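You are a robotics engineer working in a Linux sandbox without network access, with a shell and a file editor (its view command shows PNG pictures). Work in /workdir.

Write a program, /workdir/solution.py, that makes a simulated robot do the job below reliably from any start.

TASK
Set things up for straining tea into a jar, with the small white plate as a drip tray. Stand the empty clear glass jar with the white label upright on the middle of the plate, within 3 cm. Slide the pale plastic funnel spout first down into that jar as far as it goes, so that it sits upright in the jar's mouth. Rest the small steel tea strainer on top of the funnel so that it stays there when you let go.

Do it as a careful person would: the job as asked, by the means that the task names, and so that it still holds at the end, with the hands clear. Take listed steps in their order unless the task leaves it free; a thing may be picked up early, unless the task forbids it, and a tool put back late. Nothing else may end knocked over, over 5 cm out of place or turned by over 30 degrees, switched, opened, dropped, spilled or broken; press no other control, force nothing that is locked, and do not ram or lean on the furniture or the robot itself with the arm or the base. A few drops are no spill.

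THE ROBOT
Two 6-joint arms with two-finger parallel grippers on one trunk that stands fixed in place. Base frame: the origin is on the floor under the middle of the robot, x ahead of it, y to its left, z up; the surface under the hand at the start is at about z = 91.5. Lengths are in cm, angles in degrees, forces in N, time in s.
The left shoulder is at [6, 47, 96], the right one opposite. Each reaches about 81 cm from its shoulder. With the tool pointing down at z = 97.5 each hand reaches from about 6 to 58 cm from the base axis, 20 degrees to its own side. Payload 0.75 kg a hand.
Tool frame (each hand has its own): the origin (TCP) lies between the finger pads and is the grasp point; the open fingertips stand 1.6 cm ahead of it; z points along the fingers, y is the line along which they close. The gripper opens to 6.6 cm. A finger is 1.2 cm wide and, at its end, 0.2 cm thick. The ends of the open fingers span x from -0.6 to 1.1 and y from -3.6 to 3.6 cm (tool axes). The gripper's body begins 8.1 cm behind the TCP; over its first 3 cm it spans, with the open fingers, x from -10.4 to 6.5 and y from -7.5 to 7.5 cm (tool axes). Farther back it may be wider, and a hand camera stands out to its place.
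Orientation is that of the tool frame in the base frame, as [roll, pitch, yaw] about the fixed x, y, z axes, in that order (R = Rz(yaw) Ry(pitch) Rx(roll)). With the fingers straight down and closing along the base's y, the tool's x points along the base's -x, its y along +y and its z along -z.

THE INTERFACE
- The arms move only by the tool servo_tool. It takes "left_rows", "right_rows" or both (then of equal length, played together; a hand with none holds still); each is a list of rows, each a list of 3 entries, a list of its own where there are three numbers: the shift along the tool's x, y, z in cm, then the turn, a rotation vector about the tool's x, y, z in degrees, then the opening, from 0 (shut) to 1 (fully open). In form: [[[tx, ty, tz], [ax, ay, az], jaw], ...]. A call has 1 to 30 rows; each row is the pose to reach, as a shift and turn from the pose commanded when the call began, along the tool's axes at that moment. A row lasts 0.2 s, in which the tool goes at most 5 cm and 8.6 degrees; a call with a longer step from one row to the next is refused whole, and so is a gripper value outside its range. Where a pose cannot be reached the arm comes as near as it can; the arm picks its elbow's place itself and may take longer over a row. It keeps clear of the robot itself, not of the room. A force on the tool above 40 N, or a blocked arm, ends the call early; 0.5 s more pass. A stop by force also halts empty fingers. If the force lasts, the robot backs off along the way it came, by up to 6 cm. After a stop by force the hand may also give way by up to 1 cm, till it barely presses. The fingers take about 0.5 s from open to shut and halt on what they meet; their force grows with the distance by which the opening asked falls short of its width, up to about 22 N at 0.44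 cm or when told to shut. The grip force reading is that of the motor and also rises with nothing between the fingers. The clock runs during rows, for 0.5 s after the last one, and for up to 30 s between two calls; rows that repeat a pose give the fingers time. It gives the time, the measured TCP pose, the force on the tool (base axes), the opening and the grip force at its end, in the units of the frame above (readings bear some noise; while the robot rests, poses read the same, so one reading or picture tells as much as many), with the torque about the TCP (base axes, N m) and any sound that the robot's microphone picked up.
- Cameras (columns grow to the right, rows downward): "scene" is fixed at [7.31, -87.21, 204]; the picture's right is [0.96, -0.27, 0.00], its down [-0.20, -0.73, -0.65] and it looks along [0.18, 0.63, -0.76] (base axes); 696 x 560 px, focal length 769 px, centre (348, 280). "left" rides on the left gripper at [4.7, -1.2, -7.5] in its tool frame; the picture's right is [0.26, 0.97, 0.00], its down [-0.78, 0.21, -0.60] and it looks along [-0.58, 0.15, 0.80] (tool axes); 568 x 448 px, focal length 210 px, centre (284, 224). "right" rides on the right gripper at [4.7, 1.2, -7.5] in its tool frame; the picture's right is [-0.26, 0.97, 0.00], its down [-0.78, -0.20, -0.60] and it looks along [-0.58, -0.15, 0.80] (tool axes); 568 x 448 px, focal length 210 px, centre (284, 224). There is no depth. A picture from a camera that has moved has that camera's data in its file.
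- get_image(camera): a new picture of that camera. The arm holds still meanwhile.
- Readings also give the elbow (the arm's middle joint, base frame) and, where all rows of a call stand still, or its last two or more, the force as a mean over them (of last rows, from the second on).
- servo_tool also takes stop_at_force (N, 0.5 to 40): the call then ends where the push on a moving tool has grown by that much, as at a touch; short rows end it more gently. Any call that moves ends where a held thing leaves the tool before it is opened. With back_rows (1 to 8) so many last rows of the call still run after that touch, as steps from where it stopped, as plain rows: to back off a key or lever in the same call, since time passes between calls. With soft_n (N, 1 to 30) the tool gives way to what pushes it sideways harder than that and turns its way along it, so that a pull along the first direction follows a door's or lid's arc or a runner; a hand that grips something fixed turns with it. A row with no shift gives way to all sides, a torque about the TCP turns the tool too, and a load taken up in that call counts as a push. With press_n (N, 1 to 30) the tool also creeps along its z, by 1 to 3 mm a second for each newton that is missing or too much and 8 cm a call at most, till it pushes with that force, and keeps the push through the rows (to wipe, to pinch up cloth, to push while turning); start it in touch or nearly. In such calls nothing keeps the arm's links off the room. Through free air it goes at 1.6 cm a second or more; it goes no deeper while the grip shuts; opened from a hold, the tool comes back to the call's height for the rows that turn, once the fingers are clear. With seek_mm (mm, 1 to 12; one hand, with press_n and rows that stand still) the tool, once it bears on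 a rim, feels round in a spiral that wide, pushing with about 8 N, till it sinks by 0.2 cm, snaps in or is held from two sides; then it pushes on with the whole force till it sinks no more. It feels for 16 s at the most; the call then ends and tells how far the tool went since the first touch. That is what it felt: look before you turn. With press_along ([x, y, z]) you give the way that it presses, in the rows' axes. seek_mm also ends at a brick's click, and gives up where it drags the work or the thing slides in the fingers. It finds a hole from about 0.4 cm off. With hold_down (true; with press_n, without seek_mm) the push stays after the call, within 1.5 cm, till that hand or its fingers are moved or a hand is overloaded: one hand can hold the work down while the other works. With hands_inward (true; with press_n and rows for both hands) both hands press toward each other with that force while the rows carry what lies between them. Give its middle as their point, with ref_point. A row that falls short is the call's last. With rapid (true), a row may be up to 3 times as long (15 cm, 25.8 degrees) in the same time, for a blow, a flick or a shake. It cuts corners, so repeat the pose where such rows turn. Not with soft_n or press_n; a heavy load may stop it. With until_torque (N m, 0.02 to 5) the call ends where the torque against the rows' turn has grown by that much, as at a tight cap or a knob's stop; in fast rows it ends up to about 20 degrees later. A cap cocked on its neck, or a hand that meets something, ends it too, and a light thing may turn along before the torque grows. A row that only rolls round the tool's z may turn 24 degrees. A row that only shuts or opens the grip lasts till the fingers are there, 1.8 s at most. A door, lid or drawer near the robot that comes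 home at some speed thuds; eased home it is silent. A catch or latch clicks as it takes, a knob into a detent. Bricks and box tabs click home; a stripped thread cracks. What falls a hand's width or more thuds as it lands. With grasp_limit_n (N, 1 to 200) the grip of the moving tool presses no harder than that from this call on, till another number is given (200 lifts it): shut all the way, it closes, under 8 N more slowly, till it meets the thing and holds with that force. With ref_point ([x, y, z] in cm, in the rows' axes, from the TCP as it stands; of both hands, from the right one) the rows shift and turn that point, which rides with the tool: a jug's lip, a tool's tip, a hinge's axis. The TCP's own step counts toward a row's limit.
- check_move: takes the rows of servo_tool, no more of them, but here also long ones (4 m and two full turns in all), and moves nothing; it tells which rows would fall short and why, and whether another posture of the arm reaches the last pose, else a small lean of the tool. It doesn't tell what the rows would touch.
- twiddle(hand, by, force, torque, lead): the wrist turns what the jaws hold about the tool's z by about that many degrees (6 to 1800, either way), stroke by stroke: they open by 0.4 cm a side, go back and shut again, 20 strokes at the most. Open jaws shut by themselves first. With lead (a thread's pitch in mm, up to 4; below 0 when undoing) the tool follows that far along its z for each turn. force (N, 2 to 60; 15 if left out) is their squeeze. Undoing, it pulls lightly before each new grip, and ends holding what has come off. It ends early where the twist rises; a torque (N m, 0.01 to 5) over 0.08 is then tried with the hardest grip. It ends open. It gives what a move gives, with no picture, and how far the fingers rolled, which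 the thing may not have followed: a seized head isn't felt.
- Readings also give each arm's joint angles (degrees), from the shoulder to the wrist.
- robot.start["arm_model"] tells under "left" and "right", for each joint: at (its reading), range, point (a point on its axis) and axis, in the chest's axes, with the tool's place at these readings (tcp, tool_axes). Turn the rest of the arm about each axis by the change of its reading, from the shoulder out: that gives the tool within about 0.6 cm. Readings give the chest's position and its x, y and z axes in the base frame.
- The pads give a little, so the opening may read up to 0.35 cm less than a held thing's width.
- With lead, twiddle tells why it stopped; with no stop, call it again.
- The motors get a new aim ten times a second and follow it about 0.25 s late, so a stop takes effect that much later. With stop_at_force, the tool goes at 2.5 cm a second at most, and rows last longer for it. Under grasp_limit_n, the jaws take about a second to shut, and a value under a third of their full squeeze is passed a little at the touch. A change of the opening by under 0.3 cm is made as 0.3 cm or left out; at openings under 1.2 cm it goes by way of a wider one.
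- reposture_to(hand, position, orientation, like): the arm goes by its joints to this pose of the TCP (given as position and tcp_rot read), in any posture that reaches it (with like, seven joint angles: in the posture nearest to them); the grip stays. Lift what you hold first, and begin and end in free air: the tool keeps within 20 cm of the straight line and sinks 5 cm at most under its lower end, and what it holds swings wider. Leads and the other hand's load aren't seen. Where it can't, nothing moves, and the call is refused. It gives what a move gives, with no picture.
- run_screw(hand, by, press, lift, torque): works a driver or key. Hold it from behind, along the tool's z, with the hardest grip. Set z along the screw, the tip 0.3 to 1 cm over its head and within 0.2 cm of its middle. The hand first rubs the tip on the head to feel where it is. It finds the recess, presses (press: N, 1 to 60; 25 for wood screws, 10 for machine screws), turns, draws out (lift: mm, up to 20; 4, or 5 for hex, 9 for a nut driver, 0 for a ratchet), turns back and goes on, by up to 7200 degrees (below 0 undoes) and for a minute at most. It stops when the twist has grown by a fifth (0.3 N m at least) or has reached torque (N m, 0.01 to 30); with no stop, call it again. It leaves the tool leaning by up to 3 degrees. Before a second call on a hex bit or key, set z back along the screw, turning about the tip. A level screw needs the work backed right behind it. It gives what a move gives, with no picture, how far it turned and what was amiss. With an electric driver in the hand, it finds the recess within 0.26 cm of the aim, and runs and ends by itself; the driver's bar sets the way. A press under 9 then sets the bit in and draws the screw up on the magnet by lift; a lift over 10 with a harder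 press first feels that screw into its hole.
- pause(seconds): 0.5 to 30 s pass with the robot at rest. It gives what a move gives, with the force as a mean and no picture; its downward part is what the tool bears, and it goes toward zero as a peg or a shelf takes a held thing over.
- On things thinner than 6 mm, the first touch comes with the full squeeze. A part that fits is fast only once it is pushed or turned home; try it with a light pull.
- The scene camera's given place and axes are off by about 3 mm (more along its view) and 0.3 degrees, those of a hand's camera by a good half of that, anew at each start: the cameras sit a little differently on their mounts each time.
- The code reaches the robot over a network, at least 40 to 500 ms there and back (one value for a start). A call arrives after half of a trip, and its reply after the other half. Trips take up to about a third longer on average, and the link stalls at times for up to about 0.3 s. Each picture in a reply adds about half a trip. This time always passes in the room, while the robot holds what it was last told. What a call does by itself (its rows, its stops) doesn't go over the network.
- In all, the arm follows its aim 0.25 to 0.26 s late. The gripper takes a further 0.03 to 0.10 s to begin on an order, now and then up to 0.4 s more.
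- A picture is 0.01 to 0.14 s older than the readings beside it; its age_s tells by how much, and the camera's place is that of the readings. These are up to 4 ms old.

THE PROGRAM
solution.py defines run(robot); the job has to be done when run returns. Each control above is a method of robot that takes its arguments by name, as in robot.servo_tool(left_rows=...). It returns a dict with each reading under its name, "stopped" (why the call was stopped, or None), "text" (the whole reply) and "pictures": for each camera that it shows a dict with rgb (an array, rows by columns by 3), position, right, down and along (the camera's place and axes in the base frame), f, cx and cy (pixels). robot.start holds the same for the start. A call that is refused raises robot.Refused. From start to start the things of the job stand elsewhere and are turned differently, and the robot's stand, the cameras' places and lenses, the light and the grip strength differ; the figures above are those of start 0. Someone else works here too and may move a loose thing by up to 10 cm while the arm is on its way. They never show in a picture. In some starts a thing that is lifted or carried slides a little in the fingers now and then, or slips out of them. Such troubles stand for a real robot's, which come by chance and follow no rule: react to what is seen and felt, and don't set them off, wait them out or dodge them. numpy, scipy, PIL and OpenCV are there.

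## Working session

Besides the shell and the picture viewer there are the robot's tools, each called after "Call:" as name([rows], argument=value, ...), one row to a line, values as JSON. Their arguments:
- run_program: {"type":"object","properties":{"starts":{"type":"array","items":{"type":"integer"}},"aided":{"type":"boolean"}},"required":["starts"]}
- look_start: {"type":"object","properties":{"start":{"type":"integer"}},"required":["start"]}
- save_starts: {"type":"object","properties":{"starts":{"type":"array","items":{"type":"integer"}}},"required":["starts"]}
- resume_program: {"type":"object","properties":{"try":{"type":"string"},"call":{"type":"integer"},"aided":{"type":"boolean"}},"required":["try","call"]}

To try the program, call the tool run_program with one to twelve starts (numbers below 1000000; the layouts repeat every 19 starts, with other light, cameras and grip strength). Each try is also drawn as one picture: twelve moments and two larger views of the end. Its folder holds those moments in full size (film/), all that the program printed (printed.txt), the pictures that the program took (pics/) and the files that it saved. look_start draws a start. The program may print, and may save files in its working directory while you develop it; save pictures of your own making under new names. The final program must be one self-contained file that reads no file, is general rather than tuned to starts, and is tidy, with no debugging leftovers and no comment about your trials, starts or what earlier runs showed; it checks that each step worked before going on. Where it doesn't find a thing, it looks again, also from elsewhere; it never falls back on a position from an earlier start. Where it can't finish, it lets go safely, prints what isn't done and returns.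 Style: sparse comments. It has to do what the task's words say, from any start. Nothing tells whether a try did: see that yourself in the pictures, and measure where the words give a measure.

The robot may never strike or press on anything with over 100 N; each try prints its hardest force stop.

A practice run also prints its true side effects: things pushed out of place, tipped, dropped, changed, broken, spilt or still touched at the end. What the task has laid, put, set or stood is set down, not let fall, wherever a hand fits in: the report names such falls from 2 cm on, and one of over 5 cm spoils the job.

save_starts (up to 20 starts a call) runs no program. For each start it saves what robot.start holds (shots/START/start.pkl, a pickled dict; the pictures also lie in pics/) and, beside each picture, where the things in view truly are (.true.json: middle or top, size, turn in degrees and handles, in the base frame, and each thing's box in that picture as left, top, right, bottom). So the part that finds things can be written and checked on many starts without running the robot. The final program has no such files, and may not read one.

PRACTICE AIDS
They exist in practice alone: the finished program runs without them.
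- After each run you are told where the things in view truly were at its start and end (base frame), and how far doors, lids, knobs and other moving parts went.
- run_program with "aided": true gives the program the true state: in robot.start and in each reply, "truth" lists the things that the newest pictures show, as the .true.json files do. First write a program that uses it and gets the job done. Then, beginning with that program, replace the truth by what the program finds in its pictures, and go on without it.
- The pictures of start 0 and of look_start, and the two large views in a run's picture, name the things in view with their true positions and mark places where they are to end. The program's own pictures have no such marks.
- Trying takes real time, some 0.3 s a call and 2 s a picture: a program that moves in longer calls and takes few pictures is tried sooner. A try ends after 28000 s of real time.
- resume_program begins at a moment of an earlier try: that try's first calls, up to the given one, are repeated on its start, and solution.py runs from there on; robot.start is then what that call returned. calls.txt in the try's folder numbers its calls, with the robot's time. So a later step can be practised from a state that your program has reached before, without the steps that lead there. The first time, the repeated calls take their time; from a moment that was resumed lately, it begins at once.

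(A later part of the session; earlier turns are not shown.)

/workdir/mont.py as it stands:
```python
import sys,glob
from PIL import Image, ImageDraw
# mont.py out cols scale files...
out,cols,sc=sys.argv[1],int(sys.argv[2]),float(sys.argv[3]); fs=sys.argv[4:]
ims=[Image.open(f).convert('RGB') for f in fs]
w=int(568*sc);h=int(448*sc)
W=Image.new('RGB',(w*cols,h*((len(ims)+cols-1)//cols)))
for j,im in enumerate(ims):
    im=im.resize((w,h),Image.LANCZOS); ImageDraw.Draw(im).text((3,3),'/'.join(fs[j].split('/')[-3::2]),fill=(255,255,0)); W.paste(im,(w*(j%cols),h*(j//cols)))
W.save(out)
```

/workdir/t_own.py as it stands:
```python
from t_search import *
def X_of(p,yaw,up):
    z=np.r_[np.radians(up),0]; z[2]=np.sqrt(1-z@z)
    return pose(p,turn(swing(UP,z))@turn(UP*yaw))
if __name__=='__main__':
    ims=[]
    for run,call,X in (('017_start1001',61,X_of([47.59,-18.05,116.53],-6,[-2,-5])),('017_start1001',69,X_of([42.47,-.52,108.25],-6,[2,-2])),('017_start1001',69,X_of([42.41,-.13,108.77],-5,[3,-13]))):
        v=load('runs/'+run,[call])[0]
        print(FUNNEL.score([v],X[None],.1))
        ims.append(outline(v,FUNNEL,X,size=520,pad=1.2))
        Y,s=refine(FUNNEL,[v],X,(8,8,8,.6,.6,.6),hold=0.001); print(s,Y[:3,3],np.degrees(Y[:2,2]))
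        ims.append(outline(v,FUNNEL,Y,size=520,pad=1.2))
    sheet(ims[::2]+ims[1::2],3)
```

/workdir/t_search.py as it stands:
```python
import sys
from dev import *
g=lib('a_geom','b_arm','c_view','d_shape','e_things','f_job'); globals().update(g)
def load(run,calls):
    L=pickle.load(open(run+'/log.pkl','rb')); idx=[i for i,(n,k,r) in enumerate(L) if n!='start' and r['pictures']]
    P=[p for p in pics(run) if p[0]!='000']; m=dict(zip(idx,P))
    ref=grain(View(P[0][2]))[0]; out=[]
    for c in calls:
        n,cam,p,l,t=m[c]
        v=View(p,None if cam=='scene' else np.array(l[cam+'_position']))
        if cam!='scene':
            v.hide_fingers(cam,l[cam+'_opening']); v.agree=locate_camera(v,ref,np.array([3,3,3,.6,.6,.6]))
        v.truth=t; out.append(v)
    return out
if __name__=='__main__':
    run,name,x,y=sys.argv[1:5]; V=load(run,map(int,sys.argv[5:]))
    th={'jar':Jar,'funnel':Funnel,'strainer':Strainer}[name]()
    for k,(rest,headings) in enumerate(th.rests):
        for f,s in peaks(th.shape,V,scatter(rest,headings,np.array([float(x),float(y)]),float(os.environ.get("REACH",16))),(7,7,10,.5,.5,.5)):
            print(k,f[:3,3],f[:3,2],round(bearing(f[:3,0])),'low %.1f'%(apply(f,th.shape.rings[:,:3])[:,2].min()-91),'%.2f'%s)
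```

View /workdir/runs/028_start124/film.png

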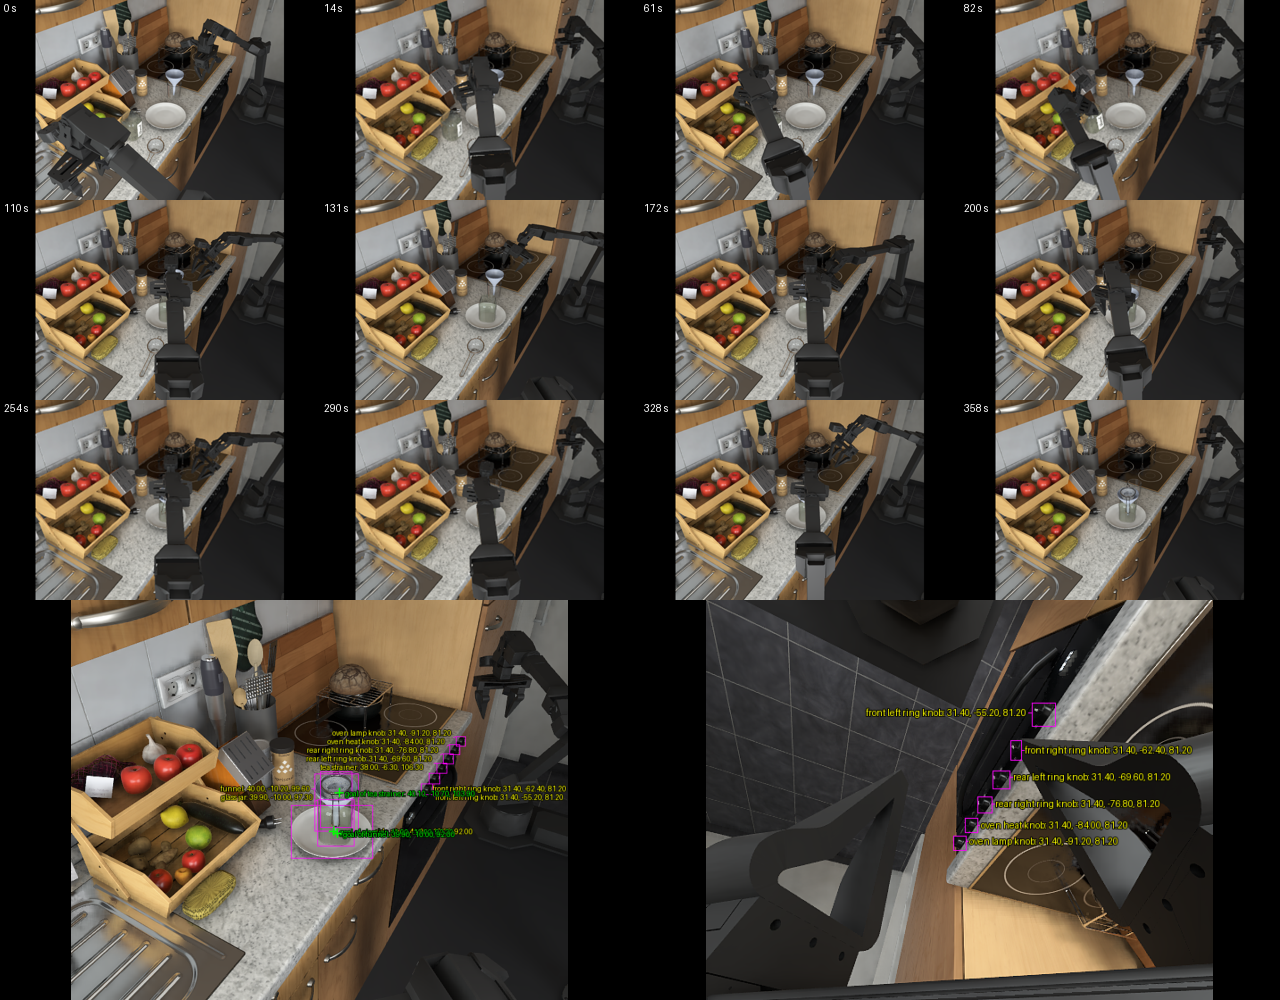

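```bash
cd /workdir && sed -n 150,200p runs/026_start124/calls.txt | cut -c1-200; ls runs/027_start124; cat runs/027_start124/printed.txt | head; cat build.py
```

```text
150 358.6 s servo_tool
151 359.8 s servo_tool
152 361.4 s servo_tool
153 364.1 s servo_tool
154 364.4 s get_image
155 372.6 s servo_tool
156 376.8 s servo_tool
157 377.1 s get_image
158 378.9 s get_image
159 379.9 s get_image
160 388.6 s servo_tool
161 389.9 s servo_tool
162 390.2 s get_image
163 392.0 s get_image
164 392.9 s get_image
165 399.6 s servo_tool
166 401.0 s servo_tool
167 403.0 s servo_tool
168 406.8 s servo_tool
169 407.1 s get_image
170 407.8 s get_image
171 408.6 s get_image
172 417.6 s servo_tool
173 420.7 s servo_tool
174 420.9 s get_image
175 422.0 s get_image
176 425.8 s servo_tool
177 426.0 s get_image
178 426.8 s get_image
179 430.2 s servo_tool
180 431.4 s servo_tool
181 431.6 s get_image
182 432.4 s get_image
183 436.4 s servo_tool
184 437.5 s servo_tool
185 439.1 s servo_tool
186 440.9 s servo_tool
187 441.1 s get_image
188 443.8 s servo_tool
189 444.9 s servo_tool
190 448.1 s servo_tool
191 449.4 s servo_tool
192 451.4 s servo_tool
193 454.3 s servo_tool
194 460.0 s servo_tool
195 460.2 s get_image
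196 461.2 s get_image
197 462.2 s get_image
198 471.4 s servo_tool
199 474.4 s servo_tool
200 474.7 s get_image
calls.txt
film
film.png
pics
printed.txt
solution.py
start ([41.5, 5.2, 99.4], -116.0, 3) [41.0, -10.0, 92.0] [[44.15, 3.57, 105.02], [-161.0, 38.5, -101.6], 0.44, 24.1] None
pic ([41.5, 5.2, 99.4], -116.0, 3) [41.0, -10.0, 92.0] [None, None, None, None] None
pic ([41.5, 5.2, 99.4], -116.0, 3) [41.0, -10.0, 92.0] [None, None, None, None] None
move ([41.1, 3.4, 97.8], -117.0, 2) [40.9, -10.9, 92.0] [[43.88, 1.76, 103.44], [-162.5, 37.3, -102.5], 0.46, 24.1] None
pic ([41.1, 3.4, 97.8], -117.0, 2) [40.9, -10.9, 92.0] [None, None, None, None] None
move ([41.1, 1.0, 98.1], -117.0, 2) [40.8, -13.2, 92.0] [[43.81, -0.65, 103.74], [-162.4, 37.4, -102.5], 0.44, 24.0] None
pic ([41.1, 1.0, 98.1], -117.0, 2) [40.8, -13.2, 92.0] [None, None, None, None] None
move ([40.9, -1.0, 98.6], -114.0, 8) [40.8, -14.6, 92.0] [[43.55, -3.02, 104.13], [-162.5, 37.8, -102.6], 0.44, 23.8] None
pic ([40.9, -1.0, 98.6], -114.0, 8) [40.8, -14.6, 92.0] [None, None, None, None] None
move ([40.5, -2.8, 99.1], -111.0, 16) [40.7, -15.5, 92.0] [[43.18, -5.26, 104.44], [-162.9, 38.2, -102.9], 0.44, 23.6] None
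import sys
open('/workdir/solution.py','w').write(''.join(open(f'/workdir/src/{p}.py').read() for p in sys.argv[1:]))
```

```bash
cd /workdir && python3 - <<'E'
import pickle, numpy as np
L=pickle.load(open('runs/028_start124/log.pkl','rb'))
s=L[0][2]
def plain(x):
    if isinstance(x,dict): return {k:plain(v) for k,v in x.items()}
    if isinstance(x,(list,tuple,np.ndarray)): return [plain(v) for v in x]
    return x.item() if hasattr(x,'item') else x
open('src/x_resume.py','w').write(f'''

_MODEL = {plain(s['arm_model'])!r}
_run2 = run
def run(robot):
    robot.start.setdefault('arm_model', _MODEL)
    robot.start.setdefault('chest position', {plain(s['chest position'])!r})
    if 'left_position' not in robot.start or robot.start['left_position'] is None:
        robot.start.update({{k: v for k, v in robot.pause(seconds=0.5).items() if k.startswith(('left', 'right'))}})
    _run2(robot)
''')
E
python3 build.py a_geom b_arm c_view d_shape e_things f_job x_rec x_log x_resume && python3 -c "import solution"; tail -8 solution.py | cut -c1-200
```

```text
_MODEL = {'left': {'at': [0.12, -17.34, 0.0, 83.45, -0.12, 114.24, 0.15], 'range': [[-175.0, 175.0], [-104.0, 70.0], [0.0, 0.0], [2.0, 178.0], [-175.0, 175.0], [-105.0, 126.0], [-175.0, 175.0]], 'poin
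_run2 = run
def run(robot):
    robot.start.setdefault('arm_model', _MODEL)
    robot.start.setdefault('chest position', [0.01, 0.0, 96.02])
    if 'left_position' not in robot.start or robot.start['left_position'] is None:
        robot.start.update({k: v for k, v in robot.pause(seconds=0.5).items() if k.startswith(('left', 'right'))})
    _run2(robot)
```

Call:
resume_program(try="026_start124", call=171, aided=true)

```text
start 124: the program ran to its end; ended at 1144 s after 284 calls; force stops 0; side effects: tea strainer on the floor; plate was pushed out of place; tea strainer was dropped, not set down; picture: runs/029_start124/film.png
truly, at the start (base frame, cm): glass jar middle [48.2, 8.0, 96.7], turned -99.0 degrees; side plate middle [41.0, -10.0, 92.0], turned -90.0 degrees; funnel middle [46.0, -28.0, 99.0], turned -90.0 degrees; glass jar top [48.2, 8.0, 91.4], turned -99.0 degrees; tea strainer middle [33.3, 15.5, 93.4], turned -83.0 degrees; tumbler middle [46.0, -28.0, 95.6], turned -90.0 degrees; salt lid middle [62.8, -21.2, 104.8], turned -142.0 degrees; teapot lid middle [57.8, 61.6, 92.5], turned -80.0 degrees; blender plug middle [56.2, -4.3, 92.7], turned -58.0 degrees; scouring sponge middle [53.0, 21.0, 92.4]; salt canister middle [62.8, -21.2, 98.1], turned -142.0 degrees
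truly, at the end (base frame, cm): glass jar middle [40.9, -14.9, 97.3], turned -105.0 degrees; side plate middle [40.7, -15.6, 92.0], turned -88.0 degrees; funnel middle [40.7, -15.1, 99.6], turned -87.0 degrees; glass jar top [40.9, -14.9, 92.0], turned -105.0 degrees; front right ring knob middle [31.4, -62.4, 81.2], turned to 0.0 degrees (shut 0.0, open 180.0); front left ring knob middle [31.4, -55.2, 81.2], turned to 0.0 degrees (shut 0.0, open 180.0); rear left ring knob middle [31.4, -69.6, 81.2], turned to 0.0 degrees (shut 0.0, open 180.0); rear right ring knob middle [31.4, -76.8, 81.2], turned to 0.0 degrees (shut 0.0, open 180.0); oven heat knob middle [31.4, -84.0, 81.2], turned to 0.0 degrees (shut 0.0, open 220.0); oven lamp knob middle [31.4, -91.2, 81.2], turned to 0.0 degrees (shut 0.0, open 60.0)
truly, parts that move: utensil drawer slides from 0 (shut) to 370 (open) mm: 0 at the start, 0 to 0 on the way, 0 at the end; front left ring knob turns from 0 (shut) to 180 (open) degrees: 0 at the start, 0 to 0 on the way, 0 at the end; blender button slides from 0 (shut) to 2 (open) mm: -0 at the start, -0 to -0 on the way, -0 at the end; front right ring knob turns from 0 (shut) to 180 (open) degrees: 0 at the start, 0 to 0 on the way, 0 at the end; rear left ring knob turns from 0 (shut) to 180 (open) degrees: 0 at the start, 0 to 0 on the way, 0 at the end; rear right ring knob turns from 0 (shut) to 180 (open) degrees: 0 at the start, 0 to 0 on the way, 0 at the end; oven heat knob turns from 0 (shut) to 220 (open) degrees: 0 at the start, 0 to 0 on the way, 0 at the end; oven lamp knob turns from 0 (shut) to 60 (open) degrees: 0 at the start, 0 to 0 on the way, 0 at the end
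Trying again: the strainer needs a new grip.
Trying again: the strainer needs a new grip.
Trying again: stopped in row 2 (right hand): the arm was blocked.
Trying again: the strainer is out of reach.
Trying again: the strainer is out of reach.
Trying again: the strainer is out of reach.
Trying again: the strainer is out of reach.
Trying again: the strainer is out of reach.
Trying again: the strainer is out of reach.
Stopping: the strainer is out of reach.
Not done: the strainer does not rest on the upright funnel.
tilts [0, 0, 3, 6]
```

```bash
cd /workdir && cut -c1-200 runs/029_start124/log.txt | grep -v "^  pic" | sed -n 8,140p
```

```text
go 12 right t440.1 n1 [ 30.55 -43.45 115.79] err [-0.12 -0.14 -0.1 ] slack 6.1 F [-8. -0. -9.] o 6.55  
go 14 right t442.7 n1 [ 35.79 -33.31 116.  ] err [ 0.12 -0.04  0.11] slack 6.7 F [-9. -3. -7.] o 6.55  
go 16 right t445.2 n1 [ 32.91 -22.31 115.75] err [-0.06 -0.06 -0.14] slack 6.7 F [ -8.  -8. -10.] o 6.55  
go 18 right t450.1 n1 [ 18.05 -59.58 109.55] err [ 0.05  0.42 -0.45] slack 5.6 F [-3.  7. -6.] o 6.55  
  search True [4.07, 4.0, 0.0, -0.02, -0.03, -0.05] [0.22 0.74 0.86 0.32 0.42 0.56 0.96] plate [ 41.1  -15.11  90.94] yaw 0 up [-0.  0.] ask 1 | d [ 0.39  0.5  -0.06] yaw -88.0 tilt 0 2s
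  search True [1.36, 0.07, 0.06, 0.06, 0.04] [0.   0.21 0.34 0.19 0.08 0.2  0.33] jar [ 41.11 -14.36  92.08] yaw 71 up [0. 0.] ask 0 | d [0.21 0.54 0.48] yaw -105.0 tilt 0 3s
  search True [2.87, 2.86, 0.08, 0.03, -0.03] [0.   0.15 0.89 0.07 0.36 0.57 0.83] funnel [ 41.31 -14.33 106.41] yaw -0 up [1. 2.] ask 3 | d [0.44 0.49 0.02] yaw -87.0 tilt 3 4s
  search True [1.18, 1.18, 0.47, 0.42, 0.35] [ 0.54  0.23  0.04  0.    0.   -0.01  0.39] strainer [34.3  11.46 94.57] yaw -83 up [-2. 14.] ask 0 | d [ 0.41  0.63 -0.13] yaw -83.0 tilt 0 3s
go 20 left t468.8 n1 [ 34.04  -2.59 113.98] err [-0.1   0.2  -0.87] slack 3.1 F [-12.  18. -11.] o 6.59  
go 21 right t474.6 n1 [ 30.52 -25.   114.49] err [-0.11 -0.38 -0.36] slack 8.7 F [-6. -6. -8.] o 6.55  
  follow True 1.81 [0.77 0.58 0.46] plate [ 41.12 -15.11  90.95] yaw 0 up [0. 0.] ask 0 | d [ 0.42  0.49 -0.05] yaw -88.0 tilt 0
  follow True 0.66 [0.36 0.16 0.15] jar [ 41.08 -14.34  91.94] yaw 75 up [ 1. -0.] ask 1 | d [0.28 0.53 0.34] yaw -105.0 tilt 0
  follow True 1.63 [0.91 0.72 0.  ] funnel [ 41.25 -14.3  106.43] yaw -0 up [1. 3.] ask 3 | d [0.39 0.49 0.04] yaw -87.0 tilt 3
go 25 right t484.1 n1 [ 17.86 -59.47 109.7 ] err [-0.14  0.53 -0.3 ] slack 5.6 F [-2.  6. -8.] o 6.55  
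go 26 left t487.1 n1 [ 34.33  13.01 111.88] err [ 0.24  0.11 -0.88] slack 3.0 F [ 14. -16.   8.] o 6.59  
  search True [0.45, 0.45, 0.44, 0.28, 0.23, 0.19] [0.36 0.09] strainer [34.09 11.39 94.61] yaw -84 up [-2. 15.] ask 1 | d [ 0.29  0.55 -0.14] yaw -83.0 tilt 0 1s
PLAN strainer left [-8.   0.   0.6] z [ 0.03 -0.18 -0.98] -5.2 0s
go 29 left t491.4 n1 [ 32.73  21.05 101.72] err [-0.28  0.17 -0.22] slack 11.8 F [ 12. -10.   3.] o 6.59  
  search True [0.58, 0.57, 0.57, 0.18, 0.18, 0.16] [0.52 0.06] strainer [34.22 11.57 94.83] yaw -83 up [-2. 15.] ask 1 | d [0.32 0.71 0.03] yaw -83.0 tilt 0 1s
  follow True 0.52 [0.52] strainer [34.21 11.6  94.86] yaw -83 up [-2. 15.] ask 1 | d [0.3  0.74 0.06] yaw -83.0 tilt 0
go 33 left t496.7 n1 [33.12 20.16 97.34] err [-0.   -0.05 -0.05] slack 10.2 F [1. 1. 5.] o 4.6  
  search True [0.52, 0.52, 0.31, 0.29, 0.28, 0.26] [0.5  0.02] strainer [34.24 11.55 94.7 ] yaw -83 up [-3. 15.] ask 1 | d [ 0.35  0.69 -0.06] yaw -83.0 tilt 0 1s
  follow True 0.5 [0.5] strainer [34.22 11.59 94.69] yaw -83 up [-3. 15.] ask 1 | d [ 0.32  0.74 -0.07] yaw -83.0 tilt 0
go 36 left t501.4 n2 [33.15 19.28 93.13] err [-0.05 -0.12 -0.04] slack 9.3 F [ 1. -0.  8.] o 4.6  
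go 37 left t502.5 n1 [33.25 19.46 93.09] err [ 0.05  0.06 -0.08] slack 9.3 F [ 1. -3.  1.] o 4.6  
GRIP 38 left 0 1.69 23.8
go 39 left t505.8 n1 [33.34 19.38 97.01] err [ 0.07 -0.25 -0.08] slack 10.4 F [ 2. -2. -9.] o 1.69  
  in_hand True 0.33 [0.33] 0.33 strainer [34.23 11.29 98.59] yaw -83 up [-3. 15.] ask 1 | d [ 0.34  0.64 -0.17] yaw -82.0 tilt 1
!! MISHAP in put the strainer needs a new grip
go 43 left t519.4 n1 [32.77 12.7  95.21] err [-0.06  0.04 -0.13] slack 9.5 F [ 1. -3.  4.] o 1.69  
go 44 left t522.5 n8 [32.91 12.81 93.35] err [0.08 0.15 0.01] slack 9.4 F [ 0. -2.  7.] o 1.69  
GRIP 45 left 0.7 4.6 0.1
go 46 left t525.8 n1 [32.78 11.99 98.24] err [-0.03 -0.08 -0.45] slack 8.1 F [ 1. -1. -8.] o 4.6  
go 47 left t532.5 n1 [ 33.97  -2.67 115.39] err [-0.19  0.13  0.53] slack 3.5 F [-10.  16.  -9.] o 6.59  
go 48 right t538.2 n1 [ 30.61 -24.83 114.59] err [-0.03 -0.21 -0.26] slack 8.9 F [-7. -5. -8.] o 6.55  
  follow True 1.53 [0.57 0.52 0.44] plate [ 41.11 -15.1   90.94] yaw 0 up [-0.  0.] ask 0 | d [ 0.4   0.51 -0.06] yaw -88.0 tilt 0
  follow True 0.66 [0.36 0.17 0.13] jar [ 41.05 -14.31  91.97] yaw 75 up [ 1. -1.] ask 2 | d [0.29 0.53 0.36] yaw -105.0 tilt 0
  follow True 1.6 [0.88 0.71 0.  ] funnel [ 41.3  -14.28 106.39] yaw -0 up [1. 3.] ask 3 | d [0.43 0.51 0.  ] yaw -87.0 tilt 3
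go 52 right t547.6 n1 [ 18.08 -59.44 109.47] err [ 0.08  0.56 -0.53] slack 5.6 F [-4.  6. -9.] o 6.55  
go 53 left t550.5 n1 [ 34.19  22.35 114.66] err [-0.23 -0.1  -0.27] slack 4.5 F [ 7. -7.  3.] o 6.59  
go 55 left t554.3 n1 [ 33.48  21.38 114.99] err [0.13 0.01 0.06] slack 4.5 F [ 3. -1. -6.] o 6.59  
  search True [1.01, 0.98, 0.96, 0.95, 0.94, 0.94] [0.43 0.5  0.08] strainer [34.31 20.31 94.81] yaw 77 up [ -8. -10.] ask 6 | d [0.25 0.07 0.33] yaw 76.0 tilt 3 3s
go 58 left t561.1 n1 [ 33.95  22.2  113.03] err [0.01 0.18 0.03] slack 5.4 F [ 4. -4.  7.] o 6.59  
go 60 left t565.0 n1 [ 32.69  21.02 113.41] err [-0.16  0.07  0.41] slack 5.6 F [-6.  7. -9.] o 6.59  
  search True [1.05, 1.04, 1.04, 1.03, 1.01, 1.0] [0.48 0.48 0.08] strainer [34.29 20.34 94.9 ] yaw 77 up [ -9. -11.] ask 6 | d [0.25 0.11 0.36] yaw 76.0 tilt 3 3s
PLAN strainer right [-8.   0.   0.6] z [ 0.23  0.58 -0.78] 5.1 0s
go 63 left t572.6 n1 [ 17.87  60.09 109.73] err [-0.13  0.09 -0.27] slack 5.6 F [-4. -7. -7.] o 6.59  
go 64 right t579.3 n1 [30.2   7.1  99.96] err [-0.19 -0.3  -0.81] slack 5.7 F [ -7. -15.  -3.] o 6.55  
  search True [0.58, 0.57, 0.56, 0.53, 0.28, 0.2] [0.3  0.28] strainer [34.02 20.32 94.61] yaw 78 up [-10. -12.] ask 8 | d [ 0.05  0.12 -0.08] yaw 76.0 tilt 3 2s
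  follow True 0.35 [0.35] strainer [33.82 19.58 94.78] yaw 78 up [-10. -12.] ask 8 | d [-0.14 -0.62  0.08] yaw 76.0 tilt 3
go 67 right t584.3 n1 [31.13  9.4  96.56] err [0.08 0.05 0.01] slack 3.7 F [ -8. -16.  -1.] o 4.65  
  search True [0.53, 0.53, 0.48, 0.33, 0.24, 0.21] [0.26 0.27] strainer [34.03 20.17 94.46] yaw 79 up [-12. -13.] ask 9 | d [ 0.11 -0.04 -0.28] yaw 76.0 tilt 3 2s
  follow True 0.28 [0.28] strainer [34.01 19.87 94.58] yaw 79 up [-12. -13.] ask 9 | d [ 0.09 -0.33 -0.17] yaw 76.0 tilt 3
go 70 right t590.0 n2 [32.53 12.29 93.51] err [0.17 0.13 0.44] slack 3.1 F [ -8. -21.   2.] o 4.65  
go 72 right t592.3 n1 [32.5  12.23 93.48] err [0.14 0.07 0.41] slack 3.1 F [ 0. -3.  6.] o 4.6  
GRIP 73 right 0 1.54 24.0
go 75 right t597.0 n1 [31.82 12.45 97.57] err [0.24 0.02 0.32] slack 4.9 F [ 3.  8. -4.] o 1.54  
  in_hand True 0.05 [0.05] 0.37 strainer [30.16  5.62 99.95] yaw -104 up [ 4. -1.] ask 165 | d [-0.95 -5.44  2.04] yaw 73.0 tilt 13
!! MISHAP in put the strainer needs a new grip
go 77 right t606.4 n1 [ 30.67  19.72 104.6 ] err [ 0.62 -2.92 -0.26] slack -9.9 F [12. 23. -1.] o 1.54 stopped in row 30 (right hand): the arm was blocked; the commanded pose is now the measured one 
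!! MISHAP in move stopped in row 30 (right hand): the arm was blocked
GRIP 78 right 0.7 4.64 0.2
go 79 right t614.6 n1 [ 30.2   15.37 105.05] err [-1.53  0.24  3.32] slack -5.4 F [ 5. 18.  8.] o 4.64  
go 81 left t622.6 n3 [ 34.36  -2.68 112.66] err [ 0.21  0.1  -2.19] slack 3.1 F [  9. -16.   8.] o 6.59  
go 82 right t623.8 n1 [ 30.48  14.81 105.08] err [-0.17 39.42 -9.78] slack 9.0 F [ -9. -16.   3.] o 6.59 stopped in row 2 (right hand): the arm was blocked; the commanded pose is now the measured one 
!! MISHAP in move stopped in row 2 (right hand): the arm was blocked
go 83 left t625.0 n1 [ 34.05  -3.2  114.59] err [-0.1  -0.42 -0.26] slack 3.1 F [  8. -12.   3.] o 6.59  
go 84 right t631.1 n1 [ 30.57 -24.89 114.8 ] err [-0.08 -0.28 -0.06] slack 9.0 F [ 0.  2. -9.] o 6.59  
  follow True 1.48 [0.56 0.46 0.46] plate [ 41.11 -15.12  90.93] yaw 0 up [-0.  0.] ask 0 | d [ 0.4   0.49 -0.07] yaw -88.0 tilt 0
  follow True 0.67 [0.35 0.17 0.15] jar [ 41.03 -14.3   92.01] yaw 75 up [ 2. -1.] ask 2 | d [0.3  0.55 0.41] yaw -105.0 tilt 0
  follow True 1.61 [0.88 0.72 0.01] funnel [ 41.27 -14.31 106.41] yaw -0 up [1. 3.] ask 3 | d [0.42 0.49 0.02] yaw -87.0 tilt 3
go 88 right t642.3 n1 [ 17.95 -60.31 109.06] err [-0.05 -0.31 -0.94] slack 5.6 F [-3.  5. -9.] o 6.59  
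go 89 left t645.4 n1 [ 32.1   18.1  118.87] err [ 0.17  0.45 -0.04] slack 1.7 F [ 14. -15.  13.] o 6.59  
go 91 left t649.3 n1 [ 30.23  16.6  119.29] err [-0.24  0.08  0.38] slack 1.7 F [-10.  14. -16.] o 6.59  
  search False [0.13, 0.09, 0.06, 0.06, 0.05, 0.05] [ 0.15 -0.02  0.  ] strainer [32.1  16.41 98.13] yaw -59 up [-14.  55.] ask 115 | d [  0.26  25.3  100.44] yaw 150.0 tilt 6 3s
go 94 left t655.1 n1 [ 30.88  16.12 119.08] err [ 0.07 -0.07 -0.49] slack 2.8 F [ 12. -17.  15.] o 6.59  
go 96 left t657.8 n1 [ 33.76   6.92 115.24] err [-0.22 -0.01  0.46] slack 2.5 F [ -9.  16. -11.] o 6.59  
go 98 left t660.3 n1 [ 29.8   -2.31 113.15] err [ 0.21 -0.15 -0.23] slack 2.3 F [ -7.  20. -11.] o 6.59  
go 100 left t667.4 n3 [ 17.45  59.53 108.88] err [-0.55 -0.47 -1.12] slack 6.0 F [6. 6. 7.] o 6.59  
go 101 right t670.2 n1 [ 30.8  -43.59 115.66] err [-0.03 -0.02  0.02] slack 6.3 F [-8. -2. -9.] o 6.59  
go 103 right t672.9 n1 [ 35.97 -33.52 115.63] err [ 0.15  0.01 -0.01] slack 6.9 F [-9. -5. -9.] o 6.59  
go 105 right t675.7 n1 [ 33.11 -22.52 115.62] err [-0.01  0.   -0.02] slack 6.9 F [ -9. -10. -12.] o 6.59  
go 107 right t680.7 n1 [ 18.11 -59.95 109.79] err [ 0.11  0.05 -0.21] slack 5.6 F [-4.  7. -7.] o 6.59  
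  search True [1.2, 1.0, 0.65, 0.63, 0.63, 0.6] [0.27 0.32 0.22 0.   0.   0.04 0.35] strainer [53.78 18.01 91.74] yaw 106 up [15.  8.] ask 155 | d [23.7  21.51 88.99] yaw 150.0 tilt 6 9s
go 109 left t695.6 n1 [ 46.2   31.93 120.41] err [ 0.5  -0.46 -0.63] slack 4.0 F [-16.   4. -15.] o 6.59  
go 111 left t699.6 n1 [ 47.07  18.63 110.22] err [-0.06  0.   -0.1 ] slack 4.3 F [-15.  12. -10.] o 6.59  
  search False [0.62, 0.56, 0.38, 0.37, 0.37, 0.36] [0.51 0.02 0.09] strainer [53.78 18.01 91.74] yaw 106 up [15.  8.] ask 155 | d [23.7  21.51 88.99] yaw 150.0 tilt 6 4s
go 114 left t707.0 n1 [ 31.61  15.5  115.26] err [ 0.23 -0.29 -0.38] slack 5.4 F [ 3. -2. -7.] o 6.59  
go 116 left t709.6 n1 [ 33.7    7.03 115.1 ] err [-0.28  0.11  0.32] slack 2.6 F [-10.  16. -12.] o 6.59  
go 118 left t712.3 n1 [ 29.56  -2.08 113.41] err [-0.03  0.08  0.03] slack 2.3 F [-7. 16. -9.] o 6.59  
go 120 left t718.8 n1 [ 17.67  59.54 109.37] err [-0.33 -0.46 -0.63] slack 6.0 F [-5. -5. -7.] o 6.59  
go 121 right t721.7 n1 [ 30.56 -43.7  115.36] err [-0.27 -0.14 -0.28] slack 6.4 F [-8. -2. -9.] o 6.59  
go 123 right t724.3 n1 [ 35.88 -33.51 115.75] err [0.06 0.02 0.11] slack 7.7 F [-10.  -4.  -9.] o 6.59  
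go 125 right t726.8 n1 [ 33.24 -22.58 115.68] err [ 0.12 -0.06  0.04] slack 6.9 F [ -8.  -9. -12.] o 6.59  
go 127 right t731.7 n1 [ 17.8  -59.88 109.6 ] err [-0.2   0.12 -0.4 ] slack 5.6 F [-3.  6. -8.] o 6.59  
  search True [1.25, 1.2, 1.17, 1.16, 1.01, 0.69] [ 0.34  0.34  0.29  0.    0.   -0.02  0.3 ] strainer [55.01 16.54 91.54] yaw 108 up [30. 11.] ask 143 | d [25.07 20.08 89.01] yaw 150.0 tilt 6 7s
PLAN strainer -inf 0s
!! MISHAP in take the strainer is out of reach
go 129 left t745.8 n1 [ 34.48  -2.53 113.8 ] err [ 0.33  0.28 -1.05] slack 3.1 F [-12.  18. -12.] o 6.59  
go 130 right t751.4 n1 [ 30.81 -25.09 114.41] err [ 0.17 -0.47 -0.45] slack 8.6 F [-8. -5. -8.] o 6.59  
  follow True 1.81 [0.72 0.58 0.5 ] plate [ 41.1  -15.11  90.95] yaw 0 up [0. 0.] ask 0 | d [ 0.4   0.49 -0.05] yaw -88.0 tilt 0
  follow True 0.65 [0.35 0.18 0.12] jar [ 41.04 -14.28  92.07] yaw 71 up [ 1. -0.] ask 1 | d [0.27 0.58 0.47] yaw -105.0 tilt 0
  follow True 1.62 [0.89 0.73 0.  ] funnel [ 41.3  -14.32 106.41] yaw -0 up [2. 3.] ask 3 | d [0.41 0.48 0.02] yaw -87.0 tilt 3
go 134 right t761.0 n1 [ 18.12 -59.4  109.59] err [ 0.12  0.6  -0.41] slack 5.6 F [-3.  6. -9.] o 6.59  
go 135 left t764.2 n1 [ 47.1   31.22 120.39] err [ 0.19  0.23 -0.36] slack 3.2 F [-17.   3. -15.] o 6.59  
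go 137 left t768.4 n1 [ 46.7   16.95 113.86] err [-0.1  -0.42  0.07] slack 1.8 F [-17.  16. -15.] o 6.59  
  search False [0.78, 0.62, 0.5, 0.49, 0.47, 0.42] [0.4  0.14 0.24] strainer [55.01 16.54 91.54] yaw 108 up [30. 11.] ask 143 | d [25.07 20.08 89.01] yaw 150.0 tilt 6 3s
go 140 left t774.9 n1 [ 31.29  15.84 115.15] err [-0.1   0.06 -0.51] slack 5.3 F [ 12. -14.  10.] o 6.59  
go 142 left t777.3 n1 [ 33.72   6.89 115.39] err [-0.28 -0.02  0.58] slack 2.5 F [-11.  16. -11.] o 6.59  
go 144 left t780.1 n1 [ 29.77  -2.31 113.33] err [ 0.17 -0.14 -0.08] slack 2.3 F [-7. 17. -9.] o 6.59  
go 146 left t786.5 n1 [ 17.95  59.46 108.94] err [-0.05 -0.54 -1.06] slack 6.0 F [-5. -7. -6.] o 6.59  
go 147 right t789.3 n1 [ 30.7  -43.68 115.64] err [-0.15 -0.11 -0.03] slack 6.3 F [-8. -2. -9.] o 6.59  
go 149 right t791.9 n1 [ 35.84 -33.44 115.59] err [-0.    0.1  -0.08] slack 6.9 F [-9. -5. -8.] o 6.59  
go 151 right t794.8 n1 [ 33.07 -22.51 115.8 ] err [-0.07  0.02  0.14] slack 6.9 F [ -8. -10. -11.] o 6.59  
go 153 right t799.7 n1 [ 18.2  -59.78 109.73] err [ 0.2   0.22 -0.27] slack 5.6 F [-4.  7. -7.] o 6.59  
  search True [1.31, 1.29, 1.27, 1.21, 1.15, 1.13] [0.25 0.41 0.28 0.   0.   0.   0.38] strainer [54.21 16.57 91.7 ] yaw 104 up [29.  9.] ask 144 | d [23.93 20.02 89.09] yaw 150.0 tilt 6 8s
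PLAN strainer -inf 0s
!! MISHAP in take the strainer is out of reach
go 155 left t814.6 n1 [ 34.25  -2.29 113.93] err [ 0.11  0.51 -0.93] slack 3.1 F [-11.  18. -12.] o 6.59  
go 156 right t820.3 n1 [ 30.41 -25.09 114.15] err [-0.22 -0.47 -0.7 ] slack 8.7 F [-8. -4. -8.] o 6.59  
  follow True 1.95 [0.79 0.66 0.5 ] plate [ 41.12 -15.13  90.92] yaw 0 up [-0.  0.] ask 0 | d [ 0.42  0.48 -0.08] yaw -88.0 tilt 0
  follow True 0.64 [0.35 0.17 0.12] jar [ 41.05 -14.29  92.05] yaw 72 up [ 1. -0.] ask 1 | d [0.28 0.57 0.44] yaw -105.0 tilt 0
  follow True 1.65 [ 0.92  0.73 -0.  ] funnel [ 41.23 -14.26 106.42] yaw -0 up [1. 3.] ask 3 | d [0.38 0.5  0.03] yaw -87.0 tilt 3
go 160 right t830.7 n1 [ 18.   -59.35 109.65] err [-0.    0.65 -0.35] slack 5.6 F [-3.  5. -9.] o 6.59  
go 161 left t834.0 n1 [ 46.22  31.11 120.97] err [-0.    0.02  0.04] slack 3.5 F [-16.   2. -15.] o 6.59  
go 163 left t838.2 n1 [ 47.31  17.3  110.07] err [-0.07 -0.01 -0.14] slack 3.6 F [-15.  13. -11.] o 6.59  
  search False [1.03, 0.61, 0.42, 0.41, 0.31, 0.31] [0.42 0.32 0.29] strainer [54.21 16.57 91.7 ] yaw 104 up [29.  9.] ask 144 | d [23.93 20.02 89.09] yaw 150.0 tilt 6 4s
go 166 left t845.6 n1 [ 31.33  15.68 114.81] err [-0.07 -0.08 -0.82] slack 5.3 F [ 5. -4. -4.] o 6.59  
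go 168 left t848.2 n1 [ 34.04   6.72 115.52] err [ 0.04 -0.18  0.75] slack 2.6 F [-10.  16. -11.] o 6.59  
go 170 left t850.6 n1 [ 29.52  -2.11 113.39] err [-0.09  0.07  0.02] slack 2.2 F [ -8.  19. -11.] o 6.59  
go 172 left t856.8 n1 [ 17.85  59.43 108.84] err [-0.15 -0.57 -1.16] slack 6.0 F [-5. -6. -7.] o 6.59  
go 173 right t859.6 n1 [ 30.91 -43.75 115.53] err [ 0.06 -0.17 -0.1 ] slack 6.3 F [-9. -3. -9.] o 6.59  
go 175 right t862.1 n1 [ 35.78 -33.64 115.81] err [-0.07 -0.08  0.18] slack 6.9 F [-9. -5. -9.] o 6.59  
```

View /workdir/runs/029_start124/film.png

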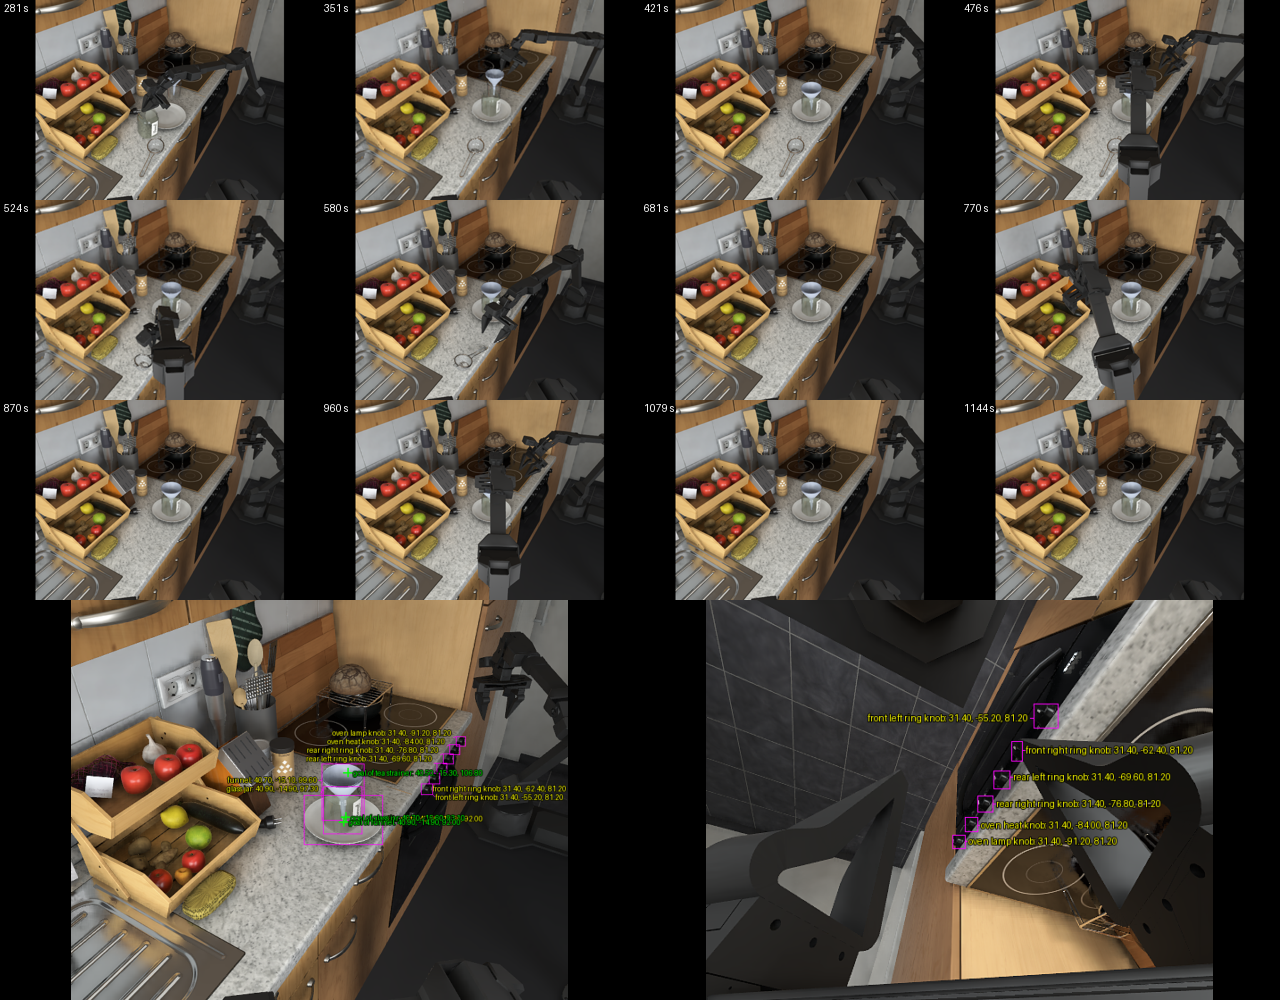

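```bash
cd /workdir && grep -n "pic 7[0-9]\|pic 6[0-9]" runs/029_start124/log.txt; ls runs/029_start124/pics | sed -n 1,200p | tr '\n' ' '; cat t_pic.py; cat t_rep.py | head -60
```

```text
69:  pic 61 left 130 [-1.06 -2.46  0.9   0.14 -0.03 -0.01]
74:  pic 65 right 65 [-0.89 -0.11 -0.04  0.38  0.04  0.11]
78:  pic 68 right 28 [-0.86 -0.02 -0.03  0.32  0.06  0.05]
85:  pic 76 right 38 [-0.89 -0.01  0.09  0.32  0.05  0.06]
211_scene.json 211_scene.png 214_scene.json 214_scene.png 215_scene.json 215_scene.png 217_left.json 217_left.png 219_left.json 219_left.png 221_left.json 221_left.png 224_right.json 224_right.png 226_right.json 226_right.png 229_right.json 229_right.png 231_scene.json 231_scene.png 235_left.json 235_left.png 236_right.json 236_right.png 237_scene.json 237_scene.png 240_left.json 240_left.png 241_scene.json 241_scene.png 243_left.json 243_left.png 244_scene.json 244_scene.png 247_left.json 247_left.png 248_scene.json 248_scene.png 253_left.json 253_left.png 263_left.json 263_left.png 264_right.json 264_right.png 265_scene.json 265_scene.png 268_left.json 268_left.png 270_left.json 270_left.png 271_scene.json 271_scene.png 273_left.json 273_left.png 275_left.json 275_left.png 276_scene.json 276_scene.png 279_right.json 279_right.png 280_scene.json 280_scene.png 282_right.json 282_right.png 283_scene.json 283_scene.png 290_right.json 290_right.png 300_left.json 300_left.png 301_right.json 301_right.png 302_scene.json 302_scene.png 305_left.json 305_left.png 307_left.json 307_left.png 308_scene.json 308_scene.png 310_left.json 310_left.png 312_left.json 312_left.png 314_left.json 314_left.png 317_right.json 317_right.png 319_right.json 319_right.png 321_right.json 321_right.png 323_scene.json 323_scene.png 325_left.json 325_left.png 327_left.json 327_left.png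 328_scene.json 328_scene.png 330_left.json 330_left.png 332_left.json 332_left.png 334_left.json 334_left.png 337_right.json 337_right.png 339_right.json 339_right.png 341_right.json 341_right.png 343_scene.json 343_scene.png 346_left.json 346_left.png 347_right.json 347_right.png 348_scene.json 348_scene.png 351_left.json 351_left.png 353_left.json 353_left.png 354_scene.json 354_scene.png 356_left.json 356_left.png 358_left.json 358_left.png 360_left.json 360_left.png 363_right.json 363_right.png 365_right.json 365_right.png 367_right.json 367_right.png 369_scene.json 369_scene.png 372_left.json 372_left.png 373_right.json 373_right.png 374_scene.json 374_scene.png 377_left.json 377_left.png 379_left.json 379_left.png 380_scene.json 380_scene.png 382_left.json 382_left.png 384_left.json 384_left.png 386_left.json 386_left.png 389_right.json 389_right.png 391_right.json 391_right.png 393_right.json 393_right.png 395_scene.json 395_scene.png 398_left.json 398_left.png 399_right.json 399_right.png 400_scene.json 400_scene.png 403_left.json 403_left.png 405_left.json 405_left.png 406_scene.json 406_scene.png 408_left.json 408_left.png 410_left.json 410_left.png 412_left.json 412_left.png 415_right.json 415_right.png 417_right.json 417_right.png 419_right.json 419_right.png 421_scene.json 421_scene.png 424_left.json 424_left.png 425_right.json 425_right.png 426_scene.json 426_scene.png 429_left.json 429_left.png import sys, dev, pickle, glob, os, subprocess
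run=sys.argv[1]; L=pickle.load(open(run+'/log.pkl','rb'))
fs=[f for f in sorted(glob.glob(run+'/pics/*.png')) if not os.path.basename(f).startswith('000')]
idx=[i for i,(n,k,r) in enumerate(L) if n!='start' and r['pictures']]
m=dict(zip(idx,fs))
subprocess.run(['python3','mont.py','pics/m.png',sys.argv[2],sys.argv[3]]+[m[int(a)] for a in sys.argv[4:]])
# replay logged searches of one thing
from t_own import *
import re
def num(s): return np.array([float(x) for x in s.split()])
def cases(run,name):
    L=pickle.load(open(run+'/log.pkl','rb')); idx=[i for i,(n,k,r) in enumerate(L) if n!='start' and r['pictures']]
    fs=[f for f in sorted(glob.glob(run+'/pics/*.png')) if not os.path.basename(f).startswith('000')]; m=dict(zip(idx,fs))
    def view(c,cam,err):
        p=dict(L[c][2]['pictures'][cam]); p['rgb']=np.array(Image.open(m[c]).convert('RGB'))
        rd=[r for n,a,r in L[:c] if 'left_position' in r][-1]
        if cam=='scene':
            v=View(p)
            for s in ('left','right'):
                a=Arm(type('R',(),{'start':{**L[0][2],**rd}}),s); a.error=errs[s]; a.jaw=a.opening/6.6; v.hide_balls(a.bulk())
            return v
        v=View(p,np.array(rd[cam+'_position']),err); v.hide_fingers(cam,rd[cam+'_opening']); return v
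    seen=[]; prev=None; plate=None; errs={'left':np.zeros(6),'right':np.zeros(6)}
    for line in open(run+'/log.txt'):
        if (q:=re.match(r'  pic (\d+) (\w+) (\d+) \[(.*)\]',line)): seen.append((int(q[1]),q[2],num(q[4]),int(q[3]))); errs[q[2]]=num(q[4])
        q=re.match(r'  (search|follow|in_hand) (\w+) (.*?) (plate|jar|funnel|strainer) \[(.*?)\] yaw (\S+) up \[(.*?)\] ask (\d+)',line)
        if not q: continue
        X=X_of(num(q[5]),float(q[6]),num(q[7]))
        if q[4]=='plate': plate=X
        if q[4]!=name: continue
        if q[1]=='search':
            n=len(num(q[3].split('[')[-1].strip('] ')))-1
            V=(seen[-n:] if n<3 else [s for s in seen[-6:] if s[3]>=16])
            sc=[i for i in idx if i>V[-1][0] and 'scene' in L[i][2]['pictures']][0]
            t=[t for n_,a,r in L[:sc+1] for t in r.get('truth',[]) if name in t['name'] and 'centre' in t][-1]
            yield prev,X,plate,[view(*s[:3]) for s in V]+[view(sc,'scene',None)],t,q[3]
        prev=X
if __name__=='__main__':
    name=sys.argv[1]; _r=refine; S=[]
    def refine(*a,**k): r=_r(*a,**k); S.append(round(float(r[1]),2)); return r
    g['refine']=refine
    for run in sys.argv[2:]:
        for prev,X,plate,V,t,old in cases(run,name):
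            e=Eyes.__new__(Eyes); e.plate=Plate(); e.plate.pose=plate
            th={'jar':Jar,'funnel':Funnel,'strainer':Strainer}[name](); th.pose=prev; S.clear()
            ok=e.search(th,V,99 if len(V)>3 else 14,least=.25)
            print(run[-9:],len(V),ok,sorted(S)[::-1][:5],old.split(']')[0][:22],'| move',(th.pose-X)[:3,3],'tilt %.0f was %.0f true %d'%(tilt(th.pose),tilt(X),t['tilt']),flush=True)
```

```bash
cd /workdir && python3 mont.py pics/m.png 2 1.2 runs/029_start124/pics/{253_left,279_right,282_right,290_right}.png; cat t_own.py | head -40
```

```text
from t_search import *
def X_of(p,yaw,up):
    z=np.r_[np.radians(up),0]; z[2]=np.sqrt(1-z@z)
    return pose(p,turn(swing(UP,z))@turn(UP*yaw))
if __name__=='__main__':
    ims=[]
    for run,call,X in (('017_start1001',61,X_of([47.59,-18.05,116.53],-6,[-2,-5])),('017_start1001',69,X_of([42.47,-.52,108.25],-6,[2,-2])),('017_start1001',69,X_of([42.41,-.13,108.77],-5,[3,-13]))):
        v=load('runs/'+run,[call])[0]
        print(FUNNEL.score([v],X[None],.1))
        ims.append(outline(v,FUNNEL,X,size=520,pad=1.2))
        Y,s=refine(FUNNEL,[v],X,(8,8,8,.6,.6,.6),hold=0.001); print(s,Y[:3,3],np.degrees(Y[:2,2]))
        ims.append(outline(v,FUNNEL,Y,size=520,pad=1.2))
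    sheet(ims[::2]+ims[1::2],3)
```

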